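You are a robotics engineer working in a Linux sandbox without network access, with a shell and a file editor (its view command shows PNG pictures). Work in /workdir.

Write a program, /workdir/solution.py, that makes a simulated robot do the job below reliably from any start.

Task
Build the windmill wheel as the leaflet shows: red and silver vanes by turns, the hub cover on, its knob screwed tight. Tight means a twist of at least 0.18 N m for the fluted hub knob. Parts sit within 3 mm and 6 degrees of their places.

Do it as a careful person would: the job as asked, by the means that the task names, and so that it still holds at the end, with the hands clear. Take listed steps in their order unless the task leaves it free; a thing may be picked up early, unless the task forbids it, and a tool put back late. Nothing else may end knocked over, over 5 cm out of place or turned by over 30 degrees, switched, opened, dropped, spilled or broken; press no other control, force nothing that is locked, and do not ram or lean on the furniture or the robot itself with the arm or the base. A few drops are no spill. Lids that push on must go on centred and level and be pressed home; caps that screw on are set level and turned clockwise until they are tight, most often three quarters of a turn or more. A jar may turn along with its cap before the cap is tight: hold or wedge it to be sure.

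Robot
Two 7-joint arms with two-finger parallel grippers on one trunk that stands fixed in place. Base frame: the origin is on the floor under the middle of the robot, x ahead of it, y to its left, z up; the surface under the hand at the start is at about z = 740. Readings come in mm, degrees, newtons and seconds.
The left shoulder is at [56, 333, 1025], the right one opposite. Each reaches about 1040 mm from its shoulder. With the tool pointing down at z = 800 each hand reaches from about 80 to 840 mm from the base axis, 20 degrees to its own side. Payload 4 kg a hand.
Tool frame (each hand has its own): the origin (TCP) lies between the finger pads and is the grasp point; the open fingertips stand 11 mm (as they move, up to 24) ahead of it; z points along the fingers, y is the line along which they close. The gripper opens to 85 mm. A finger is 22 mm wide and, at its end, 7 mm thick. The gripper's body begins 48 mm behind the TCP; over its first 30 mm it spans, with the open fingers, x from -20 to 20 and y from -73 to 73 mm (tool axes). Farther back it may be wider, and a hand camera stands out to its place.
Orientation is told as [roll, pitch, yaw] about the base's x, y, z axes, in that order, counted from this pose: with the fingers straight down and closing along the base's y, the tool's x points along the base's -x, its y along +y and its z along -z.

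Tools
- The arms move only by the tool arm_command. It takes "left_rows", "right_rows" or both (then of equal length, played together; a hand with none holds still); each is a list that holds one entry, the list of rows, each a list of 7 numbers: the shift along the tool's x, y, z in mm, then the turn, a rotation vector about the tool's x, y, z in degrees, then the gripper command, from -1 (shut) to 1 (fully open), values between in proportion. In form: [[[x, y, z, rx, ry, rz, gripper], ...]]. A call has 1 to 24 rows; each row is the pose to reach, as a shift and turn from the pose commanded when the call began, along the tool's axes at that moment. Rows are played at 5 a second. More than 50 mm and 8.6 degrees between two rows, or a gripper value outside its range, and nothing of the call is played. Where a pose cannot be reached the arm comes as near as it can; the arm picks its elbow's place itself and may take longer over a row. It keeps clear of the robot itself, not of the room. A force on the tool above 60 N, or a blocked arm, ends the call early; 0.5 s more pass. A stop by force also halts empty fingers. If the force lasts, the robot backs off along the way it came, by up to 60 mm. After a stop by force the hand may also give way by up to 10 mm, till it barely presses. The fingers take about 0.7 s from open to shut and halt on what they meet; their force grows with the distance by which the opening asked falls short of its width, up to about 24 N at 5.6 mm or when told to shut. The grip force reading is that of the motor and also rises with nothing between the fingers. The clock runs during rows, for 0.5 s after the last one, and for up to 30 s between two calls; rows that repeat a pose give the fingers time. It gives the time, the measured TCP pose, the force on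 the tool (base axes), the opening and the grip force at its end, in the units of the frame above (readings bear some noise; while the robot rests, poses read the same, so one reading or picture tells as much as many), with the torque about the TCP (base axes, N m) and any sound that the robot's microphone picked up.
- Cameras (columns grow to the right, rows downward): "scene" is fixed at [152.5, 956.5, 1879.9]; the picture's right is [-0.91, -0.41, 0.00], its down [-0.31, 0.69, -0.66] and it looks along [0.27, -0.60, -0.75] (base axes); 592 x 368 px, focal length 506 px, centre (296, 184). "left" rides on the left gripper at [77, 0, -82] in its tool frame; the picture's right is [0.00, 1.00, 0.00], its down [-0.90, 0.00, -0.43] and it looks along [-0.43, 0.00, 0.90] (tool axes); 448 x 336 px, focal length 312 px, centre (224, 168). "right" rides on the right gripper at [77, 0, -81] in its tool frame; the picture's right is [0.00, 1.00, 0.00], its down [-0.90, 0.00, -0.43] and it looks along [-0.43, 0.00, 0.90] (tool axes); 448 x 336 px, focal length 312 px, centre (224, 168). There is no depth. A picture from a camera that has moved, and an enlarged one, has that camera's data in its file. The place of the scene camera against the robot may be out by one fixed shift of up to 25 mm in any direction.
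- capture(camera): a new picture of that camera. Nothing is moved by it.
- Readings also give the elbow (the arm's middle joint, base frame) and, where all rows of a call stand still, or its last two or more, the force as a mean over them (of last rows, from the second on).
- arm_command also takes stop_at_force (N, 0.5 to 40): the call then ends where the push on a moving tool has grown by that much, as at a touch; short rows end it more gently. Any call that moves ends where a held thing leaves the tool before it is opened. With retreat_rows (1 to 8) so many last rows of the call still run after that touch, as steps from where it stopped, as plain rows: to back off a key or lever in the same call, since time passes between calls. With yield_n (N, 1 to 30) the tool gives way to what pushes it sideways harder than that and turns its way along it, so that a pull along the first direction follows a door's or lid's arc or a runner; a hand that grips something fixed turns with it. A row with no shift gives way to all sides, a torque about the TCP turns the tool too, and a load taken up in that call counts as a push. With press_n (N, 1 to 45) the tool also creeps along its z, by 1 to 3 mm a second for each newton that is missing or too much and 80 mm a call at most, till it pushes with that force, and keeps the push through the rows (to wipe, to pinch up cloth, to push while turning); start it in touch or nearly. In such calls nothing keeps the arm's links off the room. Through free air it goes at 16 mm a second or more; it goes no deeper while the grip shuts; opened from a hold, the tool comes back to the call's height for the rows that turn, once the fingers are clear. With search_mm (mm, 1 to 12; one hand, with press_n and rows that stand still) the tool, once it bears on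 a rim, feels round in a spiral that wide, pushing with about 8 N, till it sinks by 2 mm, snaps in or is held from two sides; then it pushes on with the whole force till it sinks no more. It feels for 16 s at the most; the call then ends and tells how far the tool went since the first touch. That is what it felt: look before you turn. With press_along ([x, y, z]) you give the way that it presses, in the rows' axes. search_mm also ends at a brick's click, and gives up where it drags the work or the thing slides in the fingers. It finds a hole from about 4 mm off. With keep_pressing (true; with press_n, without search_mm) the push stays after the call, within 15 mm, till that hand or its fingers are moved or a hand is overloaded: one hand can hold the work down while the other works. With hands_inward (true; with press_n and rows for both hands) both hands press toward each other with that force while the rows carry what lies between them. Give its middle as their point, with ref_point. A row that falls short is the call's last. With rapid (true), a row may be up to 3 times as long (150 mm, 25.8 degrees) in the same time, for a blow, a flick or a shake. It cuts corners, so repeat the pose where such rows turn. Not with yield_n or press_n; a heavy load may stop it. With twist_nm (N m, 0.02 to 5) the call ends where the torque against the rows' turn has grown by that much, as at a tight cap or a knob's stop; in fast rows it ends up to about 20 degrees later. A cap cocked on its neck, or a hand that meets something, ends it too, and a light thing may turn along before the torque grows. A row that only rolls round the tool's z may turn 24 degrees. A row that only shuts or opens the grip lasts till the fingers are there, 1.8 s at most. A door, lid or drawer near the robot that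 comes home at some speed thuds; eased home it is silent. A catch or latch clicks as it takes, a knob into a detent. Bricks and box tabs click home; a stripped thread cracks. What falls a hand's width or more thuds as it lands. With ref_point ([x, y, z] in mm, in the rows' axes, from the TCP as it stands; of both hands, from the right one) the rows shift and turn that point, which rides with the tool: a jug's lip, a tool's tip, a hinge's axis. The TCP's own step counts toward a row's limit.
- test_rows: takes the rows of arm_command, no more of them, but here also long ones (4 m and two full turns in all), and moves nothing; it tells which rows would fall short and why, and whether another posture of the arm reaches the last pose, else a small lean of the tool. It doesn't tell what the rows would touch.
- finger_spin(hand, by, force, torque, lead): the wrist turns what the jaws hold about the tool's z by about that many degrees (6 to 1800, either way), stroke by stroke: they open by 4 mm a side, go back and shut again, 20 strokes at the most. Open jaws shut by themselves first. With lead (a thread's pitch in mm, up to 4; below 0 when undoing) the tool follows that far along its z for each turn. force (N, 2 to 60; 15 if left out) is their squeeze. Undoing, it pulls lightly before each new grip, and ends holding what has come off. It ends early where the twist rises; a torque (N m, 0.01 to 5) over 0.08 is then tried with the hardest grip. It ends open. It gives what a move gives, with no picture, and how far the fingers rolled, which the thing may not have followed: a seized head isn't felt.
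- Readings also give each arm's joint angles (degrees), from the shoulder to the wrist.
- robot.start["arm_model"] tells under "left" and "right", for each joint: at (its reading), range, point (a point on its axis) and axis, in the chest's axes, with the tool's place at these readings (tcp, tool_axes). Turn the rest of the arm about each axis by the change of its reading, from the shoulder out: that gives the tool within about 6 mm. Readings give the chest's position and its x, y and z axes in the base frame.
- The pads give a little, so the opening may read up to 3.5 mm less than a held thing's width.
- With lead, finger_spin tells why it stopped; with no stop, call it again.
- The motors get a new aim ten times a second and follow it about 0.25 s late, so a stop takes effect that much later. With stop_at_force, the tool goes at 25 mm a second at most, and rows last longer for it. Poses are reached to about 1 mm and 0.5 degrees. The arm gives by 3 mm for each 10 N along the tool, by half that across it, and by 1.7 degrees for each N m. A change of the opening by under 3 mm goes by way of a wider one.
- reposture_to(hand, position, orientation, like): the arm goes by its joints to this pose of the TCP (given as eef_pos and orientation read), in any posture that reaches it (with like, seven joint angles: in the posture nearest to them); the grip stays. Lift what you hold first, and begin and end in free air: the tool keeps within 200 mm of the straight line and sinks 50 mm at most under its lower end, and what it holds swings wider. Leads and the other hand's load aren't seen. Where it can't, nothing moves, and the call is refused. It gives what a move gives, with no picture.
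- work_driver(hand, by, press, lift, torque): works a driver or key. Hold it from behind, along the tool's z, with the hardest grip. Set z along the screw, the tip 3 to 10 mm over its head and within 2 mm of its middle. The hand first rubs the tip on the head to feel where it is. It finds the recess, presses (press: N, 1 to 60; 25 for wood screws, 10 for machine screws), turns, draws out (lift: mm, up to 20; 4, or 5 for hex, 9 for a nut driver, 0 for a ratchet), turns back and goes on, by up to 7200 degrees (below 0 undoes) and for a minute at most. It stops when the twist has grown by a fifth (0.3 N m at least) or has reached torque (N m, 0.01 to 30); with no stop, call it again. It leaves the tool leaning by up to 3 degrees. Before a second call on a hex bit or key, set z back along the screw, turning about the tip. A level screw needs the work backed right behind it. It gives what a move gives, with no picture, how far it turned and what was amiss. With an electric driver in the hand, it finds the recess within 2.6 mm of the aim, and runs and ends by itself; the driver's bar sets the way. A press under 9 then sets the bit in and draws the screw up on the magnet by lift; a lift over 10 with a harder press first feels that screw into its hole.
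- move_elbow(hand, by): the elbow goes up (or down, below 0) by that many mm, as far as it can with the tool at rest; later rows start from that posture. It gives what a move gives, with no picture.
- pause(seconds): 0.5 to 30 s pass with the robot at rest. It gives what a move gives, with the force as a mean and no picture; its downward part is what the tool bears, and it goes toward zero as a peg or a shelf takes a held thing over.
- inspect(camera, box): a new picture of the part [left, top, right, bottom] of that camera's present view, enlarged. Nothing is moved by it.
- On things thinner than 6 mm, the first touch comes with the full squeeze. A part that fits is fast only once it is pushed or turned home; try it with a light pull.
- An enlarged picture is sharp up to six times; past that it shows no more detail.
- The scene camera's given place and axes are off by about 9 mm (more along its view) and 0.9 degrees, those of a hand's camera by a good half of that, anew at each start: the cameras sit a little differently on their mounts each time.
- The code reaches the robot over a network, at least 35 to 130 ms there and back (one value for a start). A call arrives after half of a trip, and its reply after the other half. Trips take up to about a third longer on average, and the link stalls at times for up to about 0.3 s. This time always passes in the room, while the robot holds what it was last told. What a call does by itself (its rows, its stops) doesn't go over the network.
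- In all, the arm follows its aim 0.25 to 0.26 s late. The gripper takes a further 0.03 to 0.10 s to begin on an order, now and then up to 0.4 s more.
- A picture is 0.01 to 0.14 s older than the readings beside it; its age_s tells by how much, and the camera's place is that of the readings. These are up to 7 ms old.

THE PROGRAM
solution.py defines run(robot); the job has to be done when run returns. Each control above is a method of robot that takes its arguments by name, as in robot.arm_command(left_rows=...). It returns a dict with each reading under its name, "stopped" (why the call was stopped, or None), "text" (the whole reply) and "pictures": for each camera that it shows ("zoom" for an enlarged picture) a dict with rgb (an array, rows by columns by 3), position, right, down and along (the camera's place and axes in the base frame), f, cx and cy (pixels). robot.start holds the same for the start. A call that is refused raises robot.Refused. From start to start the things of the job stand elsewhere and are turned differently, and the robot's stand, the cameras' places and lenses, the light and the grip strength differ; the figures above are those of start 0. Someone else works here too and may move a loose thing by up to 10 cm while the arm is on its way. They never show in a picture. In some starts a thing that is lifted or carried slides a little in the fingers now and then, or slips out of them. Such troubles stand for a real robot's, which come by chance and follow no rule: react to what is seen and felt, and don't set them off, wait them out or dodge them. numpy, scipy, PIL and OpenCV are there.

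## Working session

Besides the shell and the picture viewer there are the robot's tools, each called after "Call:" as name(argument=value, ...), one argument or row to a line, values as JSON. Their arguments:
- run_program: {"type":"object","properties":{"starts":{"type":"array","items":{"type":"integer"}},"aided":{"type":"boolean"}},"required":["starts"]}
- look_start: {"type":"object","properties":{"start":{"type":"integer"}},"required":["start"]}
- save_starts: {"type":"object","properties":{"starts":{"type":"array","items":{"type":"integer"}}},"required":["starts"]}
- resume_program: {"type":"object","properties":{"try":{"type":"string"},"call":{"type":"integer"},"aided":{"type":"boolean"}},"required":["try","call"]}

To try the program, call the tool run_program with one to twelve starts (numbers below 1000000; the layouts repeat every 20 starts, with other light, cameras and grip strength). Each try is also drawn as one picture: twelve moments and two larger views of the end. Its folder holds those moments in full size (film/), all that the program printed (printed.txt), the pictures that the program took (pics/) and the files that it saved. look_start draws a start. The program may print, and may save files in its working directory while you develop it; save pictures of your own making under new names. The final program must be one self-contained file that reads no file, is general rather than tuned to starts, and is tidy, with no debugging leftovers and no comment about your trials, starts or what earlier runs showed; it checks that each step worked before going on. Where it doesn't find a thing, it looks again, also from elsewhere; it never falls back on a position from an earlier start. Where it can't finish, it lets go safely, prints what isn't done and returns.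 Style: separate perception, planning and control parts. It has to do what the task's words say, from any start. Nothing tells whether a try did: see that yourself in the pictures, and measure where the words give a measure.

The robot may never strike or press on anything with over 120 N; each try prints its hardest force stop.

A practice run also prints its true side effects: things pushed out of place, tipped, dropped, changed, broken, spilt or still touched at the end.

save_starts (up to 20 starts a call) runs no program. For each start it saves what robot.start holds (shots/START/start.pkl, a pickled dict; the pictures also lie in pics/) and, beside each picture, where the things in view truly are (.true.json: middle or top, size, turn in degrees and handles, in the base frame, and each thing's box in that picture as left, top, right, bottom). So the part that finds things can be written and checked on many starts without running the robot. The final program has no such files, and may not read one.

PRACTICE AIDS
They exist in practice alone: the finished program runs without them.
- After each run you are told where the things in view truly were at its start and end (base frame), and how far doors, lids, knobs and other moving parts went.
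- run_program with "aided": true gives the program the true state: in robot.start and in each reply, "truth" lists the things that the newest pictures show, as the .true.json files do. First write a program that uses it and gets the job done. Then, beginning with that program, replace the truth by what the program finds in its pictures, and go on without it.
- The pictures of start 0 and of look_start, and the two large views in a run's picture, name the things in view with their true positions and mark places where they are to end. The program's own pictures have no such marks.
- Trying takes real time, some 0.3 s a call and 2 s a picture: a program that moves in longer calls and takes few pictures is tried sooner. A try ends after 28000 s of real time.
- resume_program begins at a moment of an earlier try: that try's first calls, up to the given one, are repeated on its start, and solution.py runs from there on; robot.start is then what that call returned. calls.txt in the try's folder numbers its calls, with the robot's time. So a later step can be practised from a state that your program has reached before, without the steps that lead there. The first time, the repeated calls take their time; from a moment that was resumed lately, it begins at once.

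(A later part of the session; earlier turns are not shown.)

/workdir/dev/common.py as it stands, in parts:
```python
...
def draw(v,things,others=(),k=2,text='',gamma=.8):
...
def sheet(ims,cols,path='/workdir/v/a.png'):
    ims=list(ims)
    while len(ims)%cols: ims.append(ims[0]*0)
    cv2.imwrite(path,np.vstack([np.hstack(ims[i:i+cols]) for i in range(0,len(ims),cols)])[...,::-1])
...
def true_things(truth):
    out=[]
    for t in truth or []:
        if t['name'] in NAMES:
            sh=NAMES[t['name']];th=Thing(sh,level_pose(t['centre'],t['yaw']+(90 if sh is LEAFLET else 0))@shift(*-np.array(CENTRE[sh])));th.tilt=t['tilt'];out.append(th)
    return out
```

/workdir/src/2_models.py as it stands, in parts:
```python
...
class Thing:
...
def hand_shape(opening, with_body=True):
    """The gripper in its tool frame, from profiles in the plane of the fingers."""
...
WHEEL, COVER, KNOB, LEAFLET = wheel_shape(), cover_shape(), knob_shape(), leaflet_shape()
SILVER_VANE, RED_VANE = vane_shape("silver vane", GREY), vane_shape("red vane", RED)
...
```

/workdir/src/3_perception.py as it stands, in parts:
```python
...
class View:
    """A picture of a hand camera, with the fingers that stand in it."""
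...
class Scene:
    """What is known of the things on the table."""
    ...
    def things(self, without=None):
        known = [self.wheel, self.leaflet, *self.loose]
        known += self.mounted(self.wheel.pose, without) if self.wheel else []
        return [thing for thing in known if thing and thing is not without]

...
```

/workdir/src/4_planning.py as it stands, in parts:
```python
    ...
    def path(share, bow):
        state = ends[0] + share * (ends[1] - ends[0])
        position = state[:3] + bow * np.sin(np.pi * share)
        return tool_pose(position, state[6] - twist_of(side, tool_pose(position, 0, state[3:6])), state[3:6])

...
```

```bash
cd /workdir; wc -l src/*; cut -c1-215 runs/009_start2/printed.txt | head -190
```

```text
  133 src/1_geometry.py
  222 src/2_models.py
  398 src/3_perception.py
  287 src/4_planning.py
  140 src/5_control.py
  297 src/6_job.py
 1477 total
[1] 5s r travel<park<send n23 [ 402.8 -493.   970.5] f14 l0 w85.0 F[-0.1 -0.8  0. ] q[-29  14  -4 105   1  61  38]
[2] 6s r travel<park<send n3 [ 399.6 -519.8  959.6] f0 l0 w85.0 F[-0.1  0.4  0.6] q[-30  16  -1 104   0  60  29]
[3] 10s l travel<send<overhead_views n14 [ 599.4   34.5 1083.2] f-90 l25 w85.0 F[-0.9  0.4  0.4] q[  6  38 -24  53  -9  80  66]
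[4] view 0 left overhead_views<find_frame
       find_wheel 0.89/243 wheel frame [595.6  30.7 758.7] yaw 4.4 tilt 0.5 ERR [-1.6 -2.1 19.1] dyaw 0.4 true tilt 0
       find_leaflet 0.69/59 leaflet [852.1  31.5 740. ] yaw -2.3 tilt 0.0 ERR [13.1 -9.3 -0.5] dyaw 0.7 true tilt 0
[5] 12s l travel<send<overhead_views n3 [ 556.5   64.5 1083.5] f-90 l25 w85.0 F[-0.3  0.2  0.3] q[  1  31 -26  67 -11  75  70]
[6] view 1 left overhead_views<set_up_camera
       find_wheel 0.89/243 wheel frame [595.6  30.9 759. ] yaw 4.4 tilt 0.7 ERR [-1.7 -1.8 19.4] dyaw 0.4 true tilt 0
      CAL [-0.22 -0.22 18.67] [-0.43  0.51  0.  ] 0.08 wheel frame [592.  34. 740.] yaw 4.4 tilt 0.0 ERR [-5.   1.   0.4] dyaw 0.4 true tilt 0
[7] 14s l travel<send<set_up_camera n7 [580.6   1.2 890.4] f-109 l0 w85.0 F[ 0.1 -0.4  0.9] q[ 25  50 -17  59  14  72  69]
[8] view 2 left set_up_camera
       find_wheel 0.91/222 wheel frame [593.3  34.1 740.9] yaw 4.5 tilt 0.1 ERR [-3.7  1.1  1.3] dyaw 0.5 true tilt 0
      CAL [-2.35 -1.76 18.77] [-0.35  0.35  0.2 ] 0.14 wheel frame [595.4  31.6 740. ] yaw 4.2 tilt 0.0 ERR [-1.6 -1.4  0.4] dyaw 0.2 true tilt 0
[9] 18s l travel<send<set_up_camera n12 [586.7  37.1 930.2] f-29 l0 w85.0 F[-0.1  0.9  0.2] q[29 45  1 60 -1 75  1]
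[10] view 3 left set_up_camera
       find_wheel 0.89/212 wheel frame [597.   32.7 740. ] yaw 4.2 tilt 0.1 ERR [ 0.1 -0.2  0.4] dyaw 0.2 true tilt 0
      CAL [-1.46 -0.7  19.13] [-0.39  0.21  0.44] 0.15 wheel frame [595.6  32.9 740.2] yaw 3.9 tilt 0.0 ERR [-1.4 -0.1  0.6] dyaw -0.1 true tilt 0
[11] 22s l travel<send<set_up_camera n14 [614.8  67.1 990.1] f61 l0 w85.0 F[0.  0.2 0.1] q[ 33  46  20  49 -14  87 -79]
[12] view 4 left set_up_camera
       find_wheel 0.90/232 wheel frame [595.9  33.  740. ] yaw 4.0 tilt 0.3 ERR [-1.   0.2  0.4] dyaw -0.0 true tilt 0
      CAL [-1.44 -0.43 19.03] [-0.36  0.18  0.36] 0.18 wheel frame [595.7  33.  740.4] yaw 4.0 tilt 0.0 ERR [-1.3  0.1  0.8] dyaw 0.0 true tilt 0
[13] 26s l travel<park<send n14 [399.8 520.4 960.2] f-0 l0 w85.0 F[ 0.3 -0.9  0.2] q[-16  16  17 104  -6  60  36]
[14] 30s r travel<send<overhead_views n15 [ 555.2   -0.8 1084.4] f90 l26 w85.0 F[-0.1  0.2  0.1] q[  5  35 -33  62  -4  74  60]
[15] view 5 right overhead_views<set_up_camera
       find_wheel 0.84/243 wheel frame [598.1  39.9 735.9] yaw 3.9 tilt 0.6 ERR [ 0.7  6.8 -3.7] dyaw -0.1 true tilt 0
      CAL [ 0.3  -0.02 -4.45] [-0.04 -0.57  0.  ] 0.09 wheel frame [593.8  39.6 740. ] yaw 3.9 tilt 0.0 ERR [-3.2  6.6  0.4] dyaw -0.1 true tilt 0
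[16] 32s r travel<send<set_up_camera n7 [577.5  71.3 886.9] f114 l0 w85.0 F[-0.9  1.   0.6] q[ 30  58 -23  46  20  79  68]
[17] view 6 right set_up_camera
       find_wheel 0.85/226 wheel frame [592.   37.7 738. ] yaw 3.9 tilt 0.1 ERR [-4.9  4.7 -1.6] dyaw -0.1 true tilt 0
      CAL [ 2.29  4.45 -4.48] [-0.08 -0.65  0.35] 0.18 wheel frame [595.2  34.6 740. ] yaw 3.6 tilt 0.0 ERR [-1.8  1.6  0.4] dyaw -0.4 true tilt 0
[18] 36s r travel<send<set_up_camera n12 [588.7  29.4 932.2] f35 l0 w85.0 F[-0.6  0.1  0.3] q[31 52 -8 47  6 82 -3]
[19] view 7 right set_up_camera
       find_wheel 0.85/219 wheel frame [598.9  34.2 739.9] yaw 3.6 tilt 0.1 ERR [1.9 1.2 0.3] dyaw -0.4 true tilt 0
      CAL [ 1.67  6.49 -3.53] [-0.11 -0.34 -0.36] 0.17 wheel frame [597.   32.7 740. ] yaw 4.4 tilt 0.1 ERR [ 0.  -0.3  0.4] dyaw 0.4 true tilt 0
[20] 40s r travel<send<set_up_camera n14 [619.6  -1.7 990.5] f-56 l0 w85.0 F[-0.9 -0.7 -0.3] q[ 33  52   9  34  -7  94 -84]
[21] view 8 right set_up_camera
       find_wheel 0.86/242 wheel frame [596.8  32.3 739.7] yaw 4.3 tilt 0.1 ERR [-0.2 -0.6  0.1] dyaw 0.3 true tilt 0
      CAL [ 1.53  6.43 -3.27] [-0.13 -0.35 -0.16] 0.19 wheel frame [596.9  32.5 739.7] yaw 4.1 tilt 0.1 ERR [-0.2 -0.5  0.1] dyaw 0.1 true tilt 0
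[22] 45s r travel<send<overhead_views n22 [ 596.2 -332.2 1083.5] f90 l25 w85.0 F[ 0.6 -0.3  0.2] q[-28  38 -30  56  -7  91  93]
[23] view 9 right overhead_views<survey
       find_wheel None
      WHEEL False wheel frame [596.9  32.5 739.7] yaw 4.1 tilt 0.1 ERR [-0.2 -0.5  0.1] dyaw 0.1 true tilt 0 (0.08, 74)
      SEEN 0.89/107 red vane [ 487.4 -296.4  738.6] yaw 1.2 tilt 1.8 ERR [-0.6  0.1 -5.8] dyaw 0.2 true tilt 0
      SEEN 0.87/113 red vane [ 486.9 -209.7  741.3] yaw -0.2 tilt 8.9 ERR [-0.7  0.3 -0.8] dyaw -1.2 true tilt 0
      SEEN 0.85/91 hub cover [ 682.  -269.6  742.6] yaw 3.9 tilt 0.7 ERR [ 1.2  0.4 -1.4] dyaw 0.0 true tilt 0
[24] 51s r travel<park<send n15 [ 398.4 -519.4  959.7] f-0 l0 w85.0 F[-0.3  0.8  0.1] q[-32  16  -3 104   1  59  28]
[25] 54s l travel<send<overhead_views n15 [ 599.4   64.6 1081.2] f-90 l25 w85.0 F[-0.1  0.   0.3] q[  8  36 -13  56 -17  81  74]
[26] view 10 left overhead_views<survey
      WHEEL True wheel frame [595.8  33.  740. ] yaw 4.1 tilt 0.0 ERR [-1.2 -0.   0.4] dyaw 0.1 true tilt 0 (0.88, 232)
      SEEN 0.86/55 red vane [499.  254.7 743.2] yaw 5.2 tilt 6.2 ERR [-1.7  2.5 -2.6] dyaw 1.2 true tilt 0
      SEEN 0.90/51 knob [684.1 229.6 745.8] yaw 2.9 tilt 5.9 ERR [-2.1 -1.5  1.8] dyaw -21.1 true tilt 0
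[27] 58s l travel<send<overhead_views n8 [ 590.   327.4 1083. ] f-90 l26 w85.0 F[-0.4 -0.4 -0.5] q[-20  34 -13  58 -18  92  99]
[28] view 11 left overhead_views<survey
      WHEEL True wheel frame [596.   32.7 740. ] yaw 4.0 tilt 0.0 ERR [-1.  -0.3  0.4] dyaw -0.0 true tilt 0 (0.92, 82)
      SEEN 0.87/113 silver vane [492.7 338.1 738.9] yaw 4.2 tilt 5.8 ERR [-1.9  1.3 -7.3] dyaw 0.2 true tilt 0
      SEEN 0.82/94 silver vane [565.8 514.5 735.7] yaw -97.9 tilt 5.2 ERR [-1.3  1.8 -5.2] dyaw 0.1 true tilt 6
      SEEN 0.87/118 red vane [643.1 347.3 737.1] yaw 3.6 tilt 2.4 ERR [ 0.4  1.8 -5.2] dyaw -0.4 true tilt 0
[29] 61s l travel<send<overhead_views n7 [ 582.1  533.7 1083.1] f-60 l25 w85.0 F[0.7 0.2 0.2] q[-37  35  -4  56 -23  91  94]
[30] view 12 left overhead_views<survey
       find_wheel None
      WHEEL False wheel frame [596.   32.7 740. ] yaw 4.0 tilt 0.0 ERR [-1.  -0.3  0.4] dyaw -0.0 true tilt 0 (0.1, 168)
      SEEN 0.88/118 silver vane [464.4 448.  739.9] yaw 107.3 tilt 4.1 ERR [-3.6 -0.3 -4.8] dyaw 0.3 true tilt 4
      SEEN 0.82/98 silver vane [494.3 335.3 743.4] yaw 3.6 tilt 1.7 ERR [-0.8 -0.5 -0.6] dyaw -0.4 true tilt 0
      SEEN 0.74/98 silver vane [566.  512.1 740.5] yaw -97.5 tilt 5.5 ERR [-1.  -0.3  0.2] dyaw 0.5 true tilt 6
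[31] 66s l travel<park<send n10 [401.3 518.6 959.8] f0 l0 w85.0 F[ 0.2 -0.4 -0.1] q[-19  16  13 105  -4  59  34]
[32] 68s r travel<send<overhead_views n7 [ 492.5 -366.5 1082.2] f-0 l25 w85.0 F[-0.1 -0.5  0.3] q[-20   0 -12 105  -4  50   9]
[33] view 13 right overhead_views<look_for<mount_all
      WHEEL True wheel frame [596.5  32.7 740. ] yaw 4.2 tilt 0.0 ERR [-0.5 -0.3  0.4] dyaw 0.2 true tilt 0 (0.88, 45)
[34] 73s r travel<send<overhead_views n6 [ 491.  -164.9 1083.3] f-0 l25 w85.0 F[-0.1  0.5  0.9] q[  3   7 -28  99  20  54 -40]
[35] view 14 right overhead_views<look_for<mount_all
      WHEEL True wheel frame [596.5  32.3 740. ] yaw 4.1 tilt 0.0 ERR [-0.5 -0.7  0.4] dyaw 0.1 true tilt 0 (0.85, 240)
[36] 77s r travel<park<send n11 [ 400.6 -521.4  958.9] f0 l0 w85.0 F[0.  0.2 0.1] q[-38  17 -10 104   3  60  26]
[37] 81s l travel<send<overhead_views n14 [ 492.    31.5 1081.9] f0 l26 w85.0 F[0.  0.2 0.1] q[ 37  16 -11  86  24  62 -56]
[38] view 15 left overhead_views<look_for<mount_all
      WHEEL True wheel frame [595.5  33.2 740. ] yaw 4.0 tilt 0.0 ERR [-1.5  0.2  0.4] dyaw 0.0 true tilt 0 (0.9, 232)
[39] 84s l travel<send<overhead_views n7 [ 493.2  233.3 1084.6] f-0 l26 w85.0 F[0.1 0.6 0.7] q[ 15   2  -3 103  10  51 -22]
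[40] view 16 left overhead_views<look_for<mount_all
      WHEEL True wheel frame [595.3  33.2 740. ] yaw 4.1 tilt 0.0 ERR [-1.7  0.2  0.4] dyaw 0.1 true tilt 0 (0.89, 231)
      SEEN 0.81/97 silver vane [493.5 338.7 742.9] yaw 4.0 tilt 6.1 ERR [-1.6  1.5 -1. ] dyaw 0.0 true tilt 0
[41] 88s l travel<send<overhead_views n6 [ 492.7  433.9 1083.3] f0 l26 w85.0 F[-0.2  0.1 -0.2] q[ -4   1  16 104 -12  51  25]
[42] view 17 left overhead_views<look_for<mount_all
       find_wheel None
      WHEEL False wheel frame [595.3  33.2 740. ] yaw 4.1 tilt 0.0 ERR [-1.7  0.2  0.4] dyaw 0.1 true tilt 0 (0.72, 27)
      SEEN 0.90/98 silver vane [494.5 335.5 744.3] yaw 3.8 tilt 1.5 ERR [-0.6 -0.3  0.1] dyaw -0.2 true tilt 0
      SEEN 0.77/92 silver vane [464.7 449.6 741.7] yaw 106.7 tilt 3.0 ERR [-2.2  0.7  0.4] dyaw -0.3 true tilt 4
      SEEN 0.69/68 silver vane [567.4 514.  746.4] yaw -97.5 tilt 4.8 ERR [-0.7 -0.3 -1. ] dyaw 0.5 true tilt 6
[43] 91s l travel<send<overhead_views n5 [ 490.7  583.6 1083.2] f-0 l26 w85.0 F[-0.3  0.4 -0.3] q[-21  12  24  93 -26  60  54]
[44] view 18 left overhead_views<look_for<mount_all
       find_wheel None
      WHEEL False wheel frame [595.3  33.2 740. ] yaw 4.1 tilt 0.0 ERR [-1.7  0.2  0.4] dyaw 0.1 true tilt 0 (0.08, 129)
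      SEEN 0.96/39 silver vane [463.6 446.8 740.3] yaw 107.0 tilt 9.9 ERR [-2.5 -1.1 -4. ] dyaw -0.0 true tilt 4
      SEEN 0.87/99 silver vane [565.4 514.2 743.4] yaw -97.1 tilt 4.4 ERR [-1.1  1.   0.9] dyaw 0.9 true tilt 6
[45] 96s l travel<park<send n6 [402.2 516.8 958.4] f-0 l0 w85.0 F[-0.2  1.4 -0.2] q[ -8  17  26 105  -8  60  38]
[46] 98s r travel<send<overhead_views n10 [ 674.2 -367.  1082. ] f-0 l26 w85.0 F[ 0.5  0.3 -0.7] q[-12  25 -13  74   5  56   0]
[47] view 19 right overhead_views<look_for<mount_all
       find_wheel None
      WHEEL False wheel frame [595.3  33.2 740. ] yaw 4.1 tilt 0.0 ERR [-1.7  0.2  0.4] dyaw 0.1 true tilt 0 (0.89, 20)
[48] 102s r travel<send<overhead_views n6 [ 669.6 -169.2 1082.5] f0 l26 w85.0 F[ 0.2 -0.1 -0.3] q[ 12  28 -12  70  16  60 -26]
[49] view 20 right overhead_views<look_for<mount_all
      WHEEL True wheel frame [596.6  31.7 740. ] yaw 4.1 tilt 0.0 ERR [-0.4 -1.3  0.4] dyaw 0.1 true tilt 0 (0.87, 143)
[50] 106s r travel<park<send n13 [ 398.7 -518.   960.6] f-0 l0 w85.0 F[-0.7 -0.2  0.3] q[-33  16  -5 104   1  60  28]
[51] 110s l travel<send<overhead_views n16 [ 669.    35.7 1083.3] f-0 l26 w85.0 F[ 0.  -0.6 -1.6] q[ 40  36  19  56   0  67 -27]
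[52] view 21 left overhead_views<look_for<mount_all
      WHEEL True wheel frame [595.4  33.1 740. ] yaw 4.1 tilt 0.0 ERR [-1.6  0.1  0.4] dyaw 0.1 true tilt 0 (0.9, 221)
[53] 112s l travel<send<overhead_views n6 [ 672.3  232.4 1084.4] f0 l26 w85.0 F[ 1.  -1.3  0.3] q[22 25 16 73 -4 57 -7]
[54] view 22 left overhead_views<look_for<mount_all
      WHEEL True wheel frame [595.1  33.1 740. ] yaw 4.1 tilt 0.0 ERR [-1.9  0.1  0.4] dyaw 0.1 true tilt 0 (0.89, 157)
      SEEN 0.97/71 silver vane [491.3 338.6 737.9] yaw 3.6 tilt 1.7 ERR [-3.9  2.  -5.6] dyaw -0.4 true tilt 0
[55] 115s l travel<send<overhead_views n7 [ 671.2  433.8 1083.5] f0 l25 w85.0 F[-0.3  0.   0. ] q[ -3  25  16  73 -16  58  21]
[56] view 23 left overhead_views<look_for<mount_all
       find_wheel None
      WHEEL False wheel frame [595.1  33.1 740. ] yaw 4.1 tilt 0.0 ERR [-1.9  0.1  0.4] dyaw 0.1 true tilt 0 (0.93, 18)
      SEEN 0.95/75 silver vane [564.5 513.2 737.5] yaw -97.5 tilt 5.6 ERR [-2.4  0.6 -3.1] dyaw 0.5 true tilt 6
      SEEN 0.92/89 silver vane [490.9 335.9 741.4] yaw 3.7 tilt 2.1 ERR [-3.9 -0.5 -3.7] dyaw -0.3 true tilt 0
[57] 118s l travel<send<overhead_views n5 [ 672.7  582.3 1081.4] f0 l25 w85.0 F[-0.1 -0.2  0.8] q[-21  33  14  61 -22  66  36]
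[58] view 24 left overhead_views<look_for<mount_all
       find_wheel None
      WHEEL False wheel frame [595.1  33.1 740. ] yaw 4.1 tilt 0.0 ERR [-1.9  0.1  0.4] dyaw 0.1 true tilt 0 (0.0, 0)
      SEEN 0.95/83 silver vane [564.2 511.9 737.9] yaw -97.4 tilt 6.0 ERR [-2.4 -0.8 -2.7] dyaw 0.6 true tilt 6
[59] 124s l travel<send<take n11 [490.4 335.2 828.7] f4 l6 w44.0 F[-0.6  0.8 -0.6] q[ 16  35  19 104  -8  46   3]
[60] view 25 left take<mount_all
      FIT track_part 0.92/63 silver vane [493.3 336.3 742.6] yaw 3.8 tilt 2.4 ERR [-1.5 -0.2 -2.5] dyaw -0.2 true tilt 0
[61] 125s l move<take<mount_all n2 [494.2 335.2 808.7] f4 l2 w30.1 F[-1.1  0.9  0.1] q[ 11  37  16 106 -12  41   7]
[62] 128s l feel_toward<take<mount_all n9 [495.4 334.5 778.6] f4 l3 w30.1 F[ 0.2 -0.7 -1.2] q[ 10  40  15 107 -13  36   8]
[63] 129s l set_opening<take<mount_all n1 [496.2 335.3 779.1] f4 l2 w14.2 F[-0.1  0.1  1.4] q[ 10  40  15 107 -13  36   8]
[64] 131s l move<rise<take n7 [494.6 336.1 851.3] f4 l2 w14.4 F[0.8 1.1 1. ] q[ 12  32  17 104 -10  47   6]
[65] 133s l travel<send<insert n10 [568.2 182.  852. ] f1 l1 w0.0 F[ 0.3 -1.7  0. ] q[ 26  42  16  84 -12  57  -8] stopped in row 6 (left hand): the held thing left the tool; the commanded pose is now the measured o
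Setback: the silver vane has left the left hand
[66] 136s l travel<send<overhead_views n15 [491.2 376.5 963.8] f-90 l26 w85.2 F[ 0.1 -0.1  0.4] q[-34  29 -17  92 -17  70 116]
[67] view 26 left overhead_views<look_for<mount_all
       find_wheel None
      WHEEL False wheel frame [595.1  33.1 740. ] yaw 4.1 tilt 0.0 ERR [-1.9  0.1  0.4] dyaw 0.1 true tilt 0 (0.13, 85)
[68] 141s l travel<send<overhead_views n15 [ 461.   335.7 1082.7] f0 l26 w85.2 F[-0.1  0.8 -0.1] q[-14  -5 -12 110  -2  50   4]
[69] view 27 left overhead_views<look_for<mount_all
      WHEEL True wheel frame [595.5  32.9 740. ] yaw 4.0 tilt 0.0 ERR [-1.5 -0.1  0.4] dyaw 0.0 true tilt 0 (0.92, 116)
      SEEN 0.81/113 silver vane [533.4 165.6 751.6] yaw 68.6 tilt 11.9 ERR [-2.1  0.8  2.7] dyaw -0.4 true tilt 25
      SEEN 0.74/99 silver vane [565.9 511.6 743.1] yaw -97.5 tilt 2.6 ERR [-1.5 -0.5  0.9] dyaw -0.5 true tilt 6
      SEEN 0.69/50 silver vane [592.6  42.  745.4] yaw 10.6 tilt 9.3 ERR [  86.5 -154.    -6. ] dyaw -58.4 true tilt 25
[70] 146s l travel<park<send n7 [398.6 522.4 960.8] f0 l0 w85.2 F[ 0.  -0.7  0.3] q[-28  16   2 104  -1  60  30]
[71] 150s r travel<send<take n19 [524.6 167.  837.3] f68 l12 w44.1 F[-0.9 -0.7 -0.2] q[ 45  58 -17  54  28  66   4]
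[72] view 28 right take<mount_all
      FIT track_part 0.88/80 silver vane [537.7 162.1 751.2] yaw 69.0 tilt 23.5 ERR [ 0.  -0.9 -2. ] dyaw -0.0 true tilt 25
Setback: the silver vane no longer lies where it was seen
[73] 151s r move<rise<free_hands n2 [524.4 167.1 840.8] f68 l12 w44.1 F[ 0.  -0.8 -0.2] q[ 45  58 -17  53  28  66   4]
[74] 153s r travel<send<take n3 [525.1 166.5 843.8] f70 l23 w44.1 F[ 0.2 -0.5 -0.5] q[ 53  59 -10  52  34  70  -1]
[75] view 29 right take<mount_all
      FIT track_part 0.88/77 silver vane [538.7 160.4 748.9] yaw 69.3 tilt 25.5 ERR [ 0.4 -2.5 -4. ] dyaw 0.3 true tilt 25
[76] 154s r move<take<mount_all n3 [524.8 164.7 814.6] f70 l25 w30.2 F[-0.2  0.2  0.4] q[ 53  60 -10  57  38  64  -6]
[77] 157s r feel_toward<take<mount_all n9 [523.3 165.2 785.5] f70 l25 w30.2 F[-0.3 -0.1 -0.4] q[ 54  63 -10  58  39  62  -8]
[78] 158s r set_opening<take<mount_all n1 [523.8 164.7 785. ] f70 l25 w13.8 F[ 0.2  0.4 -0.4] q[ 54  63 -10  57  39  62  -8]
[79] 160s r move<rise<take n7 [523.1 164.9 850.5] f70 l25 w13.8 F[ 0.5 -0.5  0.8] q[ 54  58 -10  55  37  68  -4]
[80] 162s r travel<send<insert n6 [592.2  75.6 850.7] f94 l0 w13.8 F[-0.4 -0.5 -0.5] q[ 28  62 -28  44  25  78  46]
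[81] view 30 right insert<mount_all
      FIT measure_load 0.72/54 silver vane [591.8  79.6 813.3] yaw 94.1 tilt 0.8 ERR [ 0.6 -0.8 -1.9] dyaw 0.1 true tilt 0
      WHEEL True wheel frame [597.1  32.7 740. ] yaw 4.2 tilt 0.0 ERR [ 0.1 -0.3  0.4] dyaw 0.2 true tilt 0 (0.88, 86)
[82] 163s r move<insert<mount_all n2 [594.8  75.3 850.8] f94 l1 w13.8 F[ 0.3 -0.5 -1.1] q[ 29  63 -28  41  26  80  47]
[83] 166s r feel_toward<insert<mount_all n12 [593.8  75.7 798.6] f94 l1 w13.8 F[0.2 1.2 0.1] q[ 29  66 -27  45  26  74  46]
[84] 168s r feel_toward<insert<mount_all n6 [594.4  74.9 789.8] f94 l1 w13.8 F[ 0.2 -0.2  0.5] q[ 29  66 -27  46  26  72  45] stopped in row 6 (right hand): the force on the tool changed by as much as was asked; the
[85] 171s r press<insert<mount_all n10 [593.2  74.7 783.8] f95 l1 w13.8 F[0.1 0.1 0.6] q[ 29  67 -26  47  26  71  46] the right tool went since the first touch: [-1.1, -0.3, -5.7] stopped in row 10 (right hand): it 
[86] 172s r set_opening<let_go<insert n1 [593.1  74.6 783.6] f95 l1 w19.7 F[0.3 0.6 0.2] q[ 29  67 -26  47  26  71  46]
[87] 174s r move<rise<insert n8 [593.4  74.8 858.4] f95 l1 w19.7 F[-0.3  0.   0.3] q[ 29  62 -27  42  25  80  47]
[88] view 31 right check_seat<mount_all
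      WHEEL True wheel frame [596.8  32.6 740. ] yaw 4.2 tilt 0.0 ERR [ 0.8 -0.4  0.4] dyaw 0.2 true tilt 0 (0.85, 110)
   seat silver vane 0.8619721720759947 69 (1.2495595997391098, 2.482649970166173)
Setback: a silver vane is out of reach
Setback: a silver vane is out of reach
Setback: a silver vane is out of reach
Setback: a silver vane is out of reach
Setback: a silver vane is out of reach
Setback: a silver vane is out of reach
[89] 180s r travel<park<withdraw n18 [ 399.3 -520.7  959.8] f-0 l0 w19.7 F[-0.8  0.3  0.1] q[-35  17  -6 104   2  60  27]
Not done: the silver vanes; the red vanes; the hub cover; the knob, screwed tight; the last check
cpu 36 views 32
```

```bash
cd /workdir && cat >> dev/common.py <<'EOF'
BYNAME={s.name:s for s in (WHEEL,RED_VANE,SILVER_VANE,COVER,KNOB,LEAFLET)}
def rundir(r): return r if os.path.isdir(str(r)) and '/' in str(r) else glob.glob(f'/workdir/runs/{int(r):03d}_*')[0]
def rec(r,n): return pickle.load(open(f'{rundir(r)}/v{int(n):03d}.pkl','rb'))
def nviews(r): return len(glob.glob(rundir(r)+'/v[0-9][0-9][0-9].pkl'))
def load(r,n,final_mount=True):
    d=rec(r,n);p=d['pic'];p['rgb']=cv2.imdecode(np.frombuffer(p['png'],np.uint8),1)
    mount=(rec(r,nviews(r)-1) if final_mount else d)['mounts'][d['side']]
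    v=View(p,mount,Thing(hand_shape(round(d['width']),False),d['tool']));v.rgb=p['rgb'];v.truth=d['truth'];v.d=d
    sc=Scene()
    if d['wheel'] is not None: sc.wheel=Thing(WHEEL,d['wheel'])
    if d['leaflet'] is not None: sc.leaflet=Thing(LEAFLET,d['leaflet'])
    sc.loose=[Thing(BYNAME[n],p) for n,p in d['loose']];sc.table_points=d['table']
    for s,f,o in zip(sc.seats,d['filled'],d['offsets']): s.filled=f;s.offset=o
    l=d['loads'][d['side']];v.load=l and Thing(BYNAME[l[0]],l[1]);v.carried=[Thing(v.load.shape,d['tool']@v.load.pose)] if l else []
    return v,sc
EOF
cat > dev/show.py <<'EOF'
# show.py run:view ... [-t] draws believed things (or truth with -t); -r raw
exec(open('/workdir/dev/common.py').read())
ims=[];A=[a for a in sys.argv[1:] if a[0]!='-'];k=1 if '-s' in sys.argv else 2
for a in A:
    r,ns=a.split(':')
    for n in ns.split(','):
        v,sc=load(r,n)
        th=[] if '-r' in sys.argv else true_things(v.truth) if '-t' in sys.argv else sc.things()+v.carried+[v.fingers]
        ims.append(draw(v,th,k=k,text=f"{r}:{n} {v.d['side']} {v.d['where']}"))
sheet(ims,min(len(ims),4//k))
EOF
python dev/show.py 9:9,13,27,25,30,31
```

```text
(no output)
```

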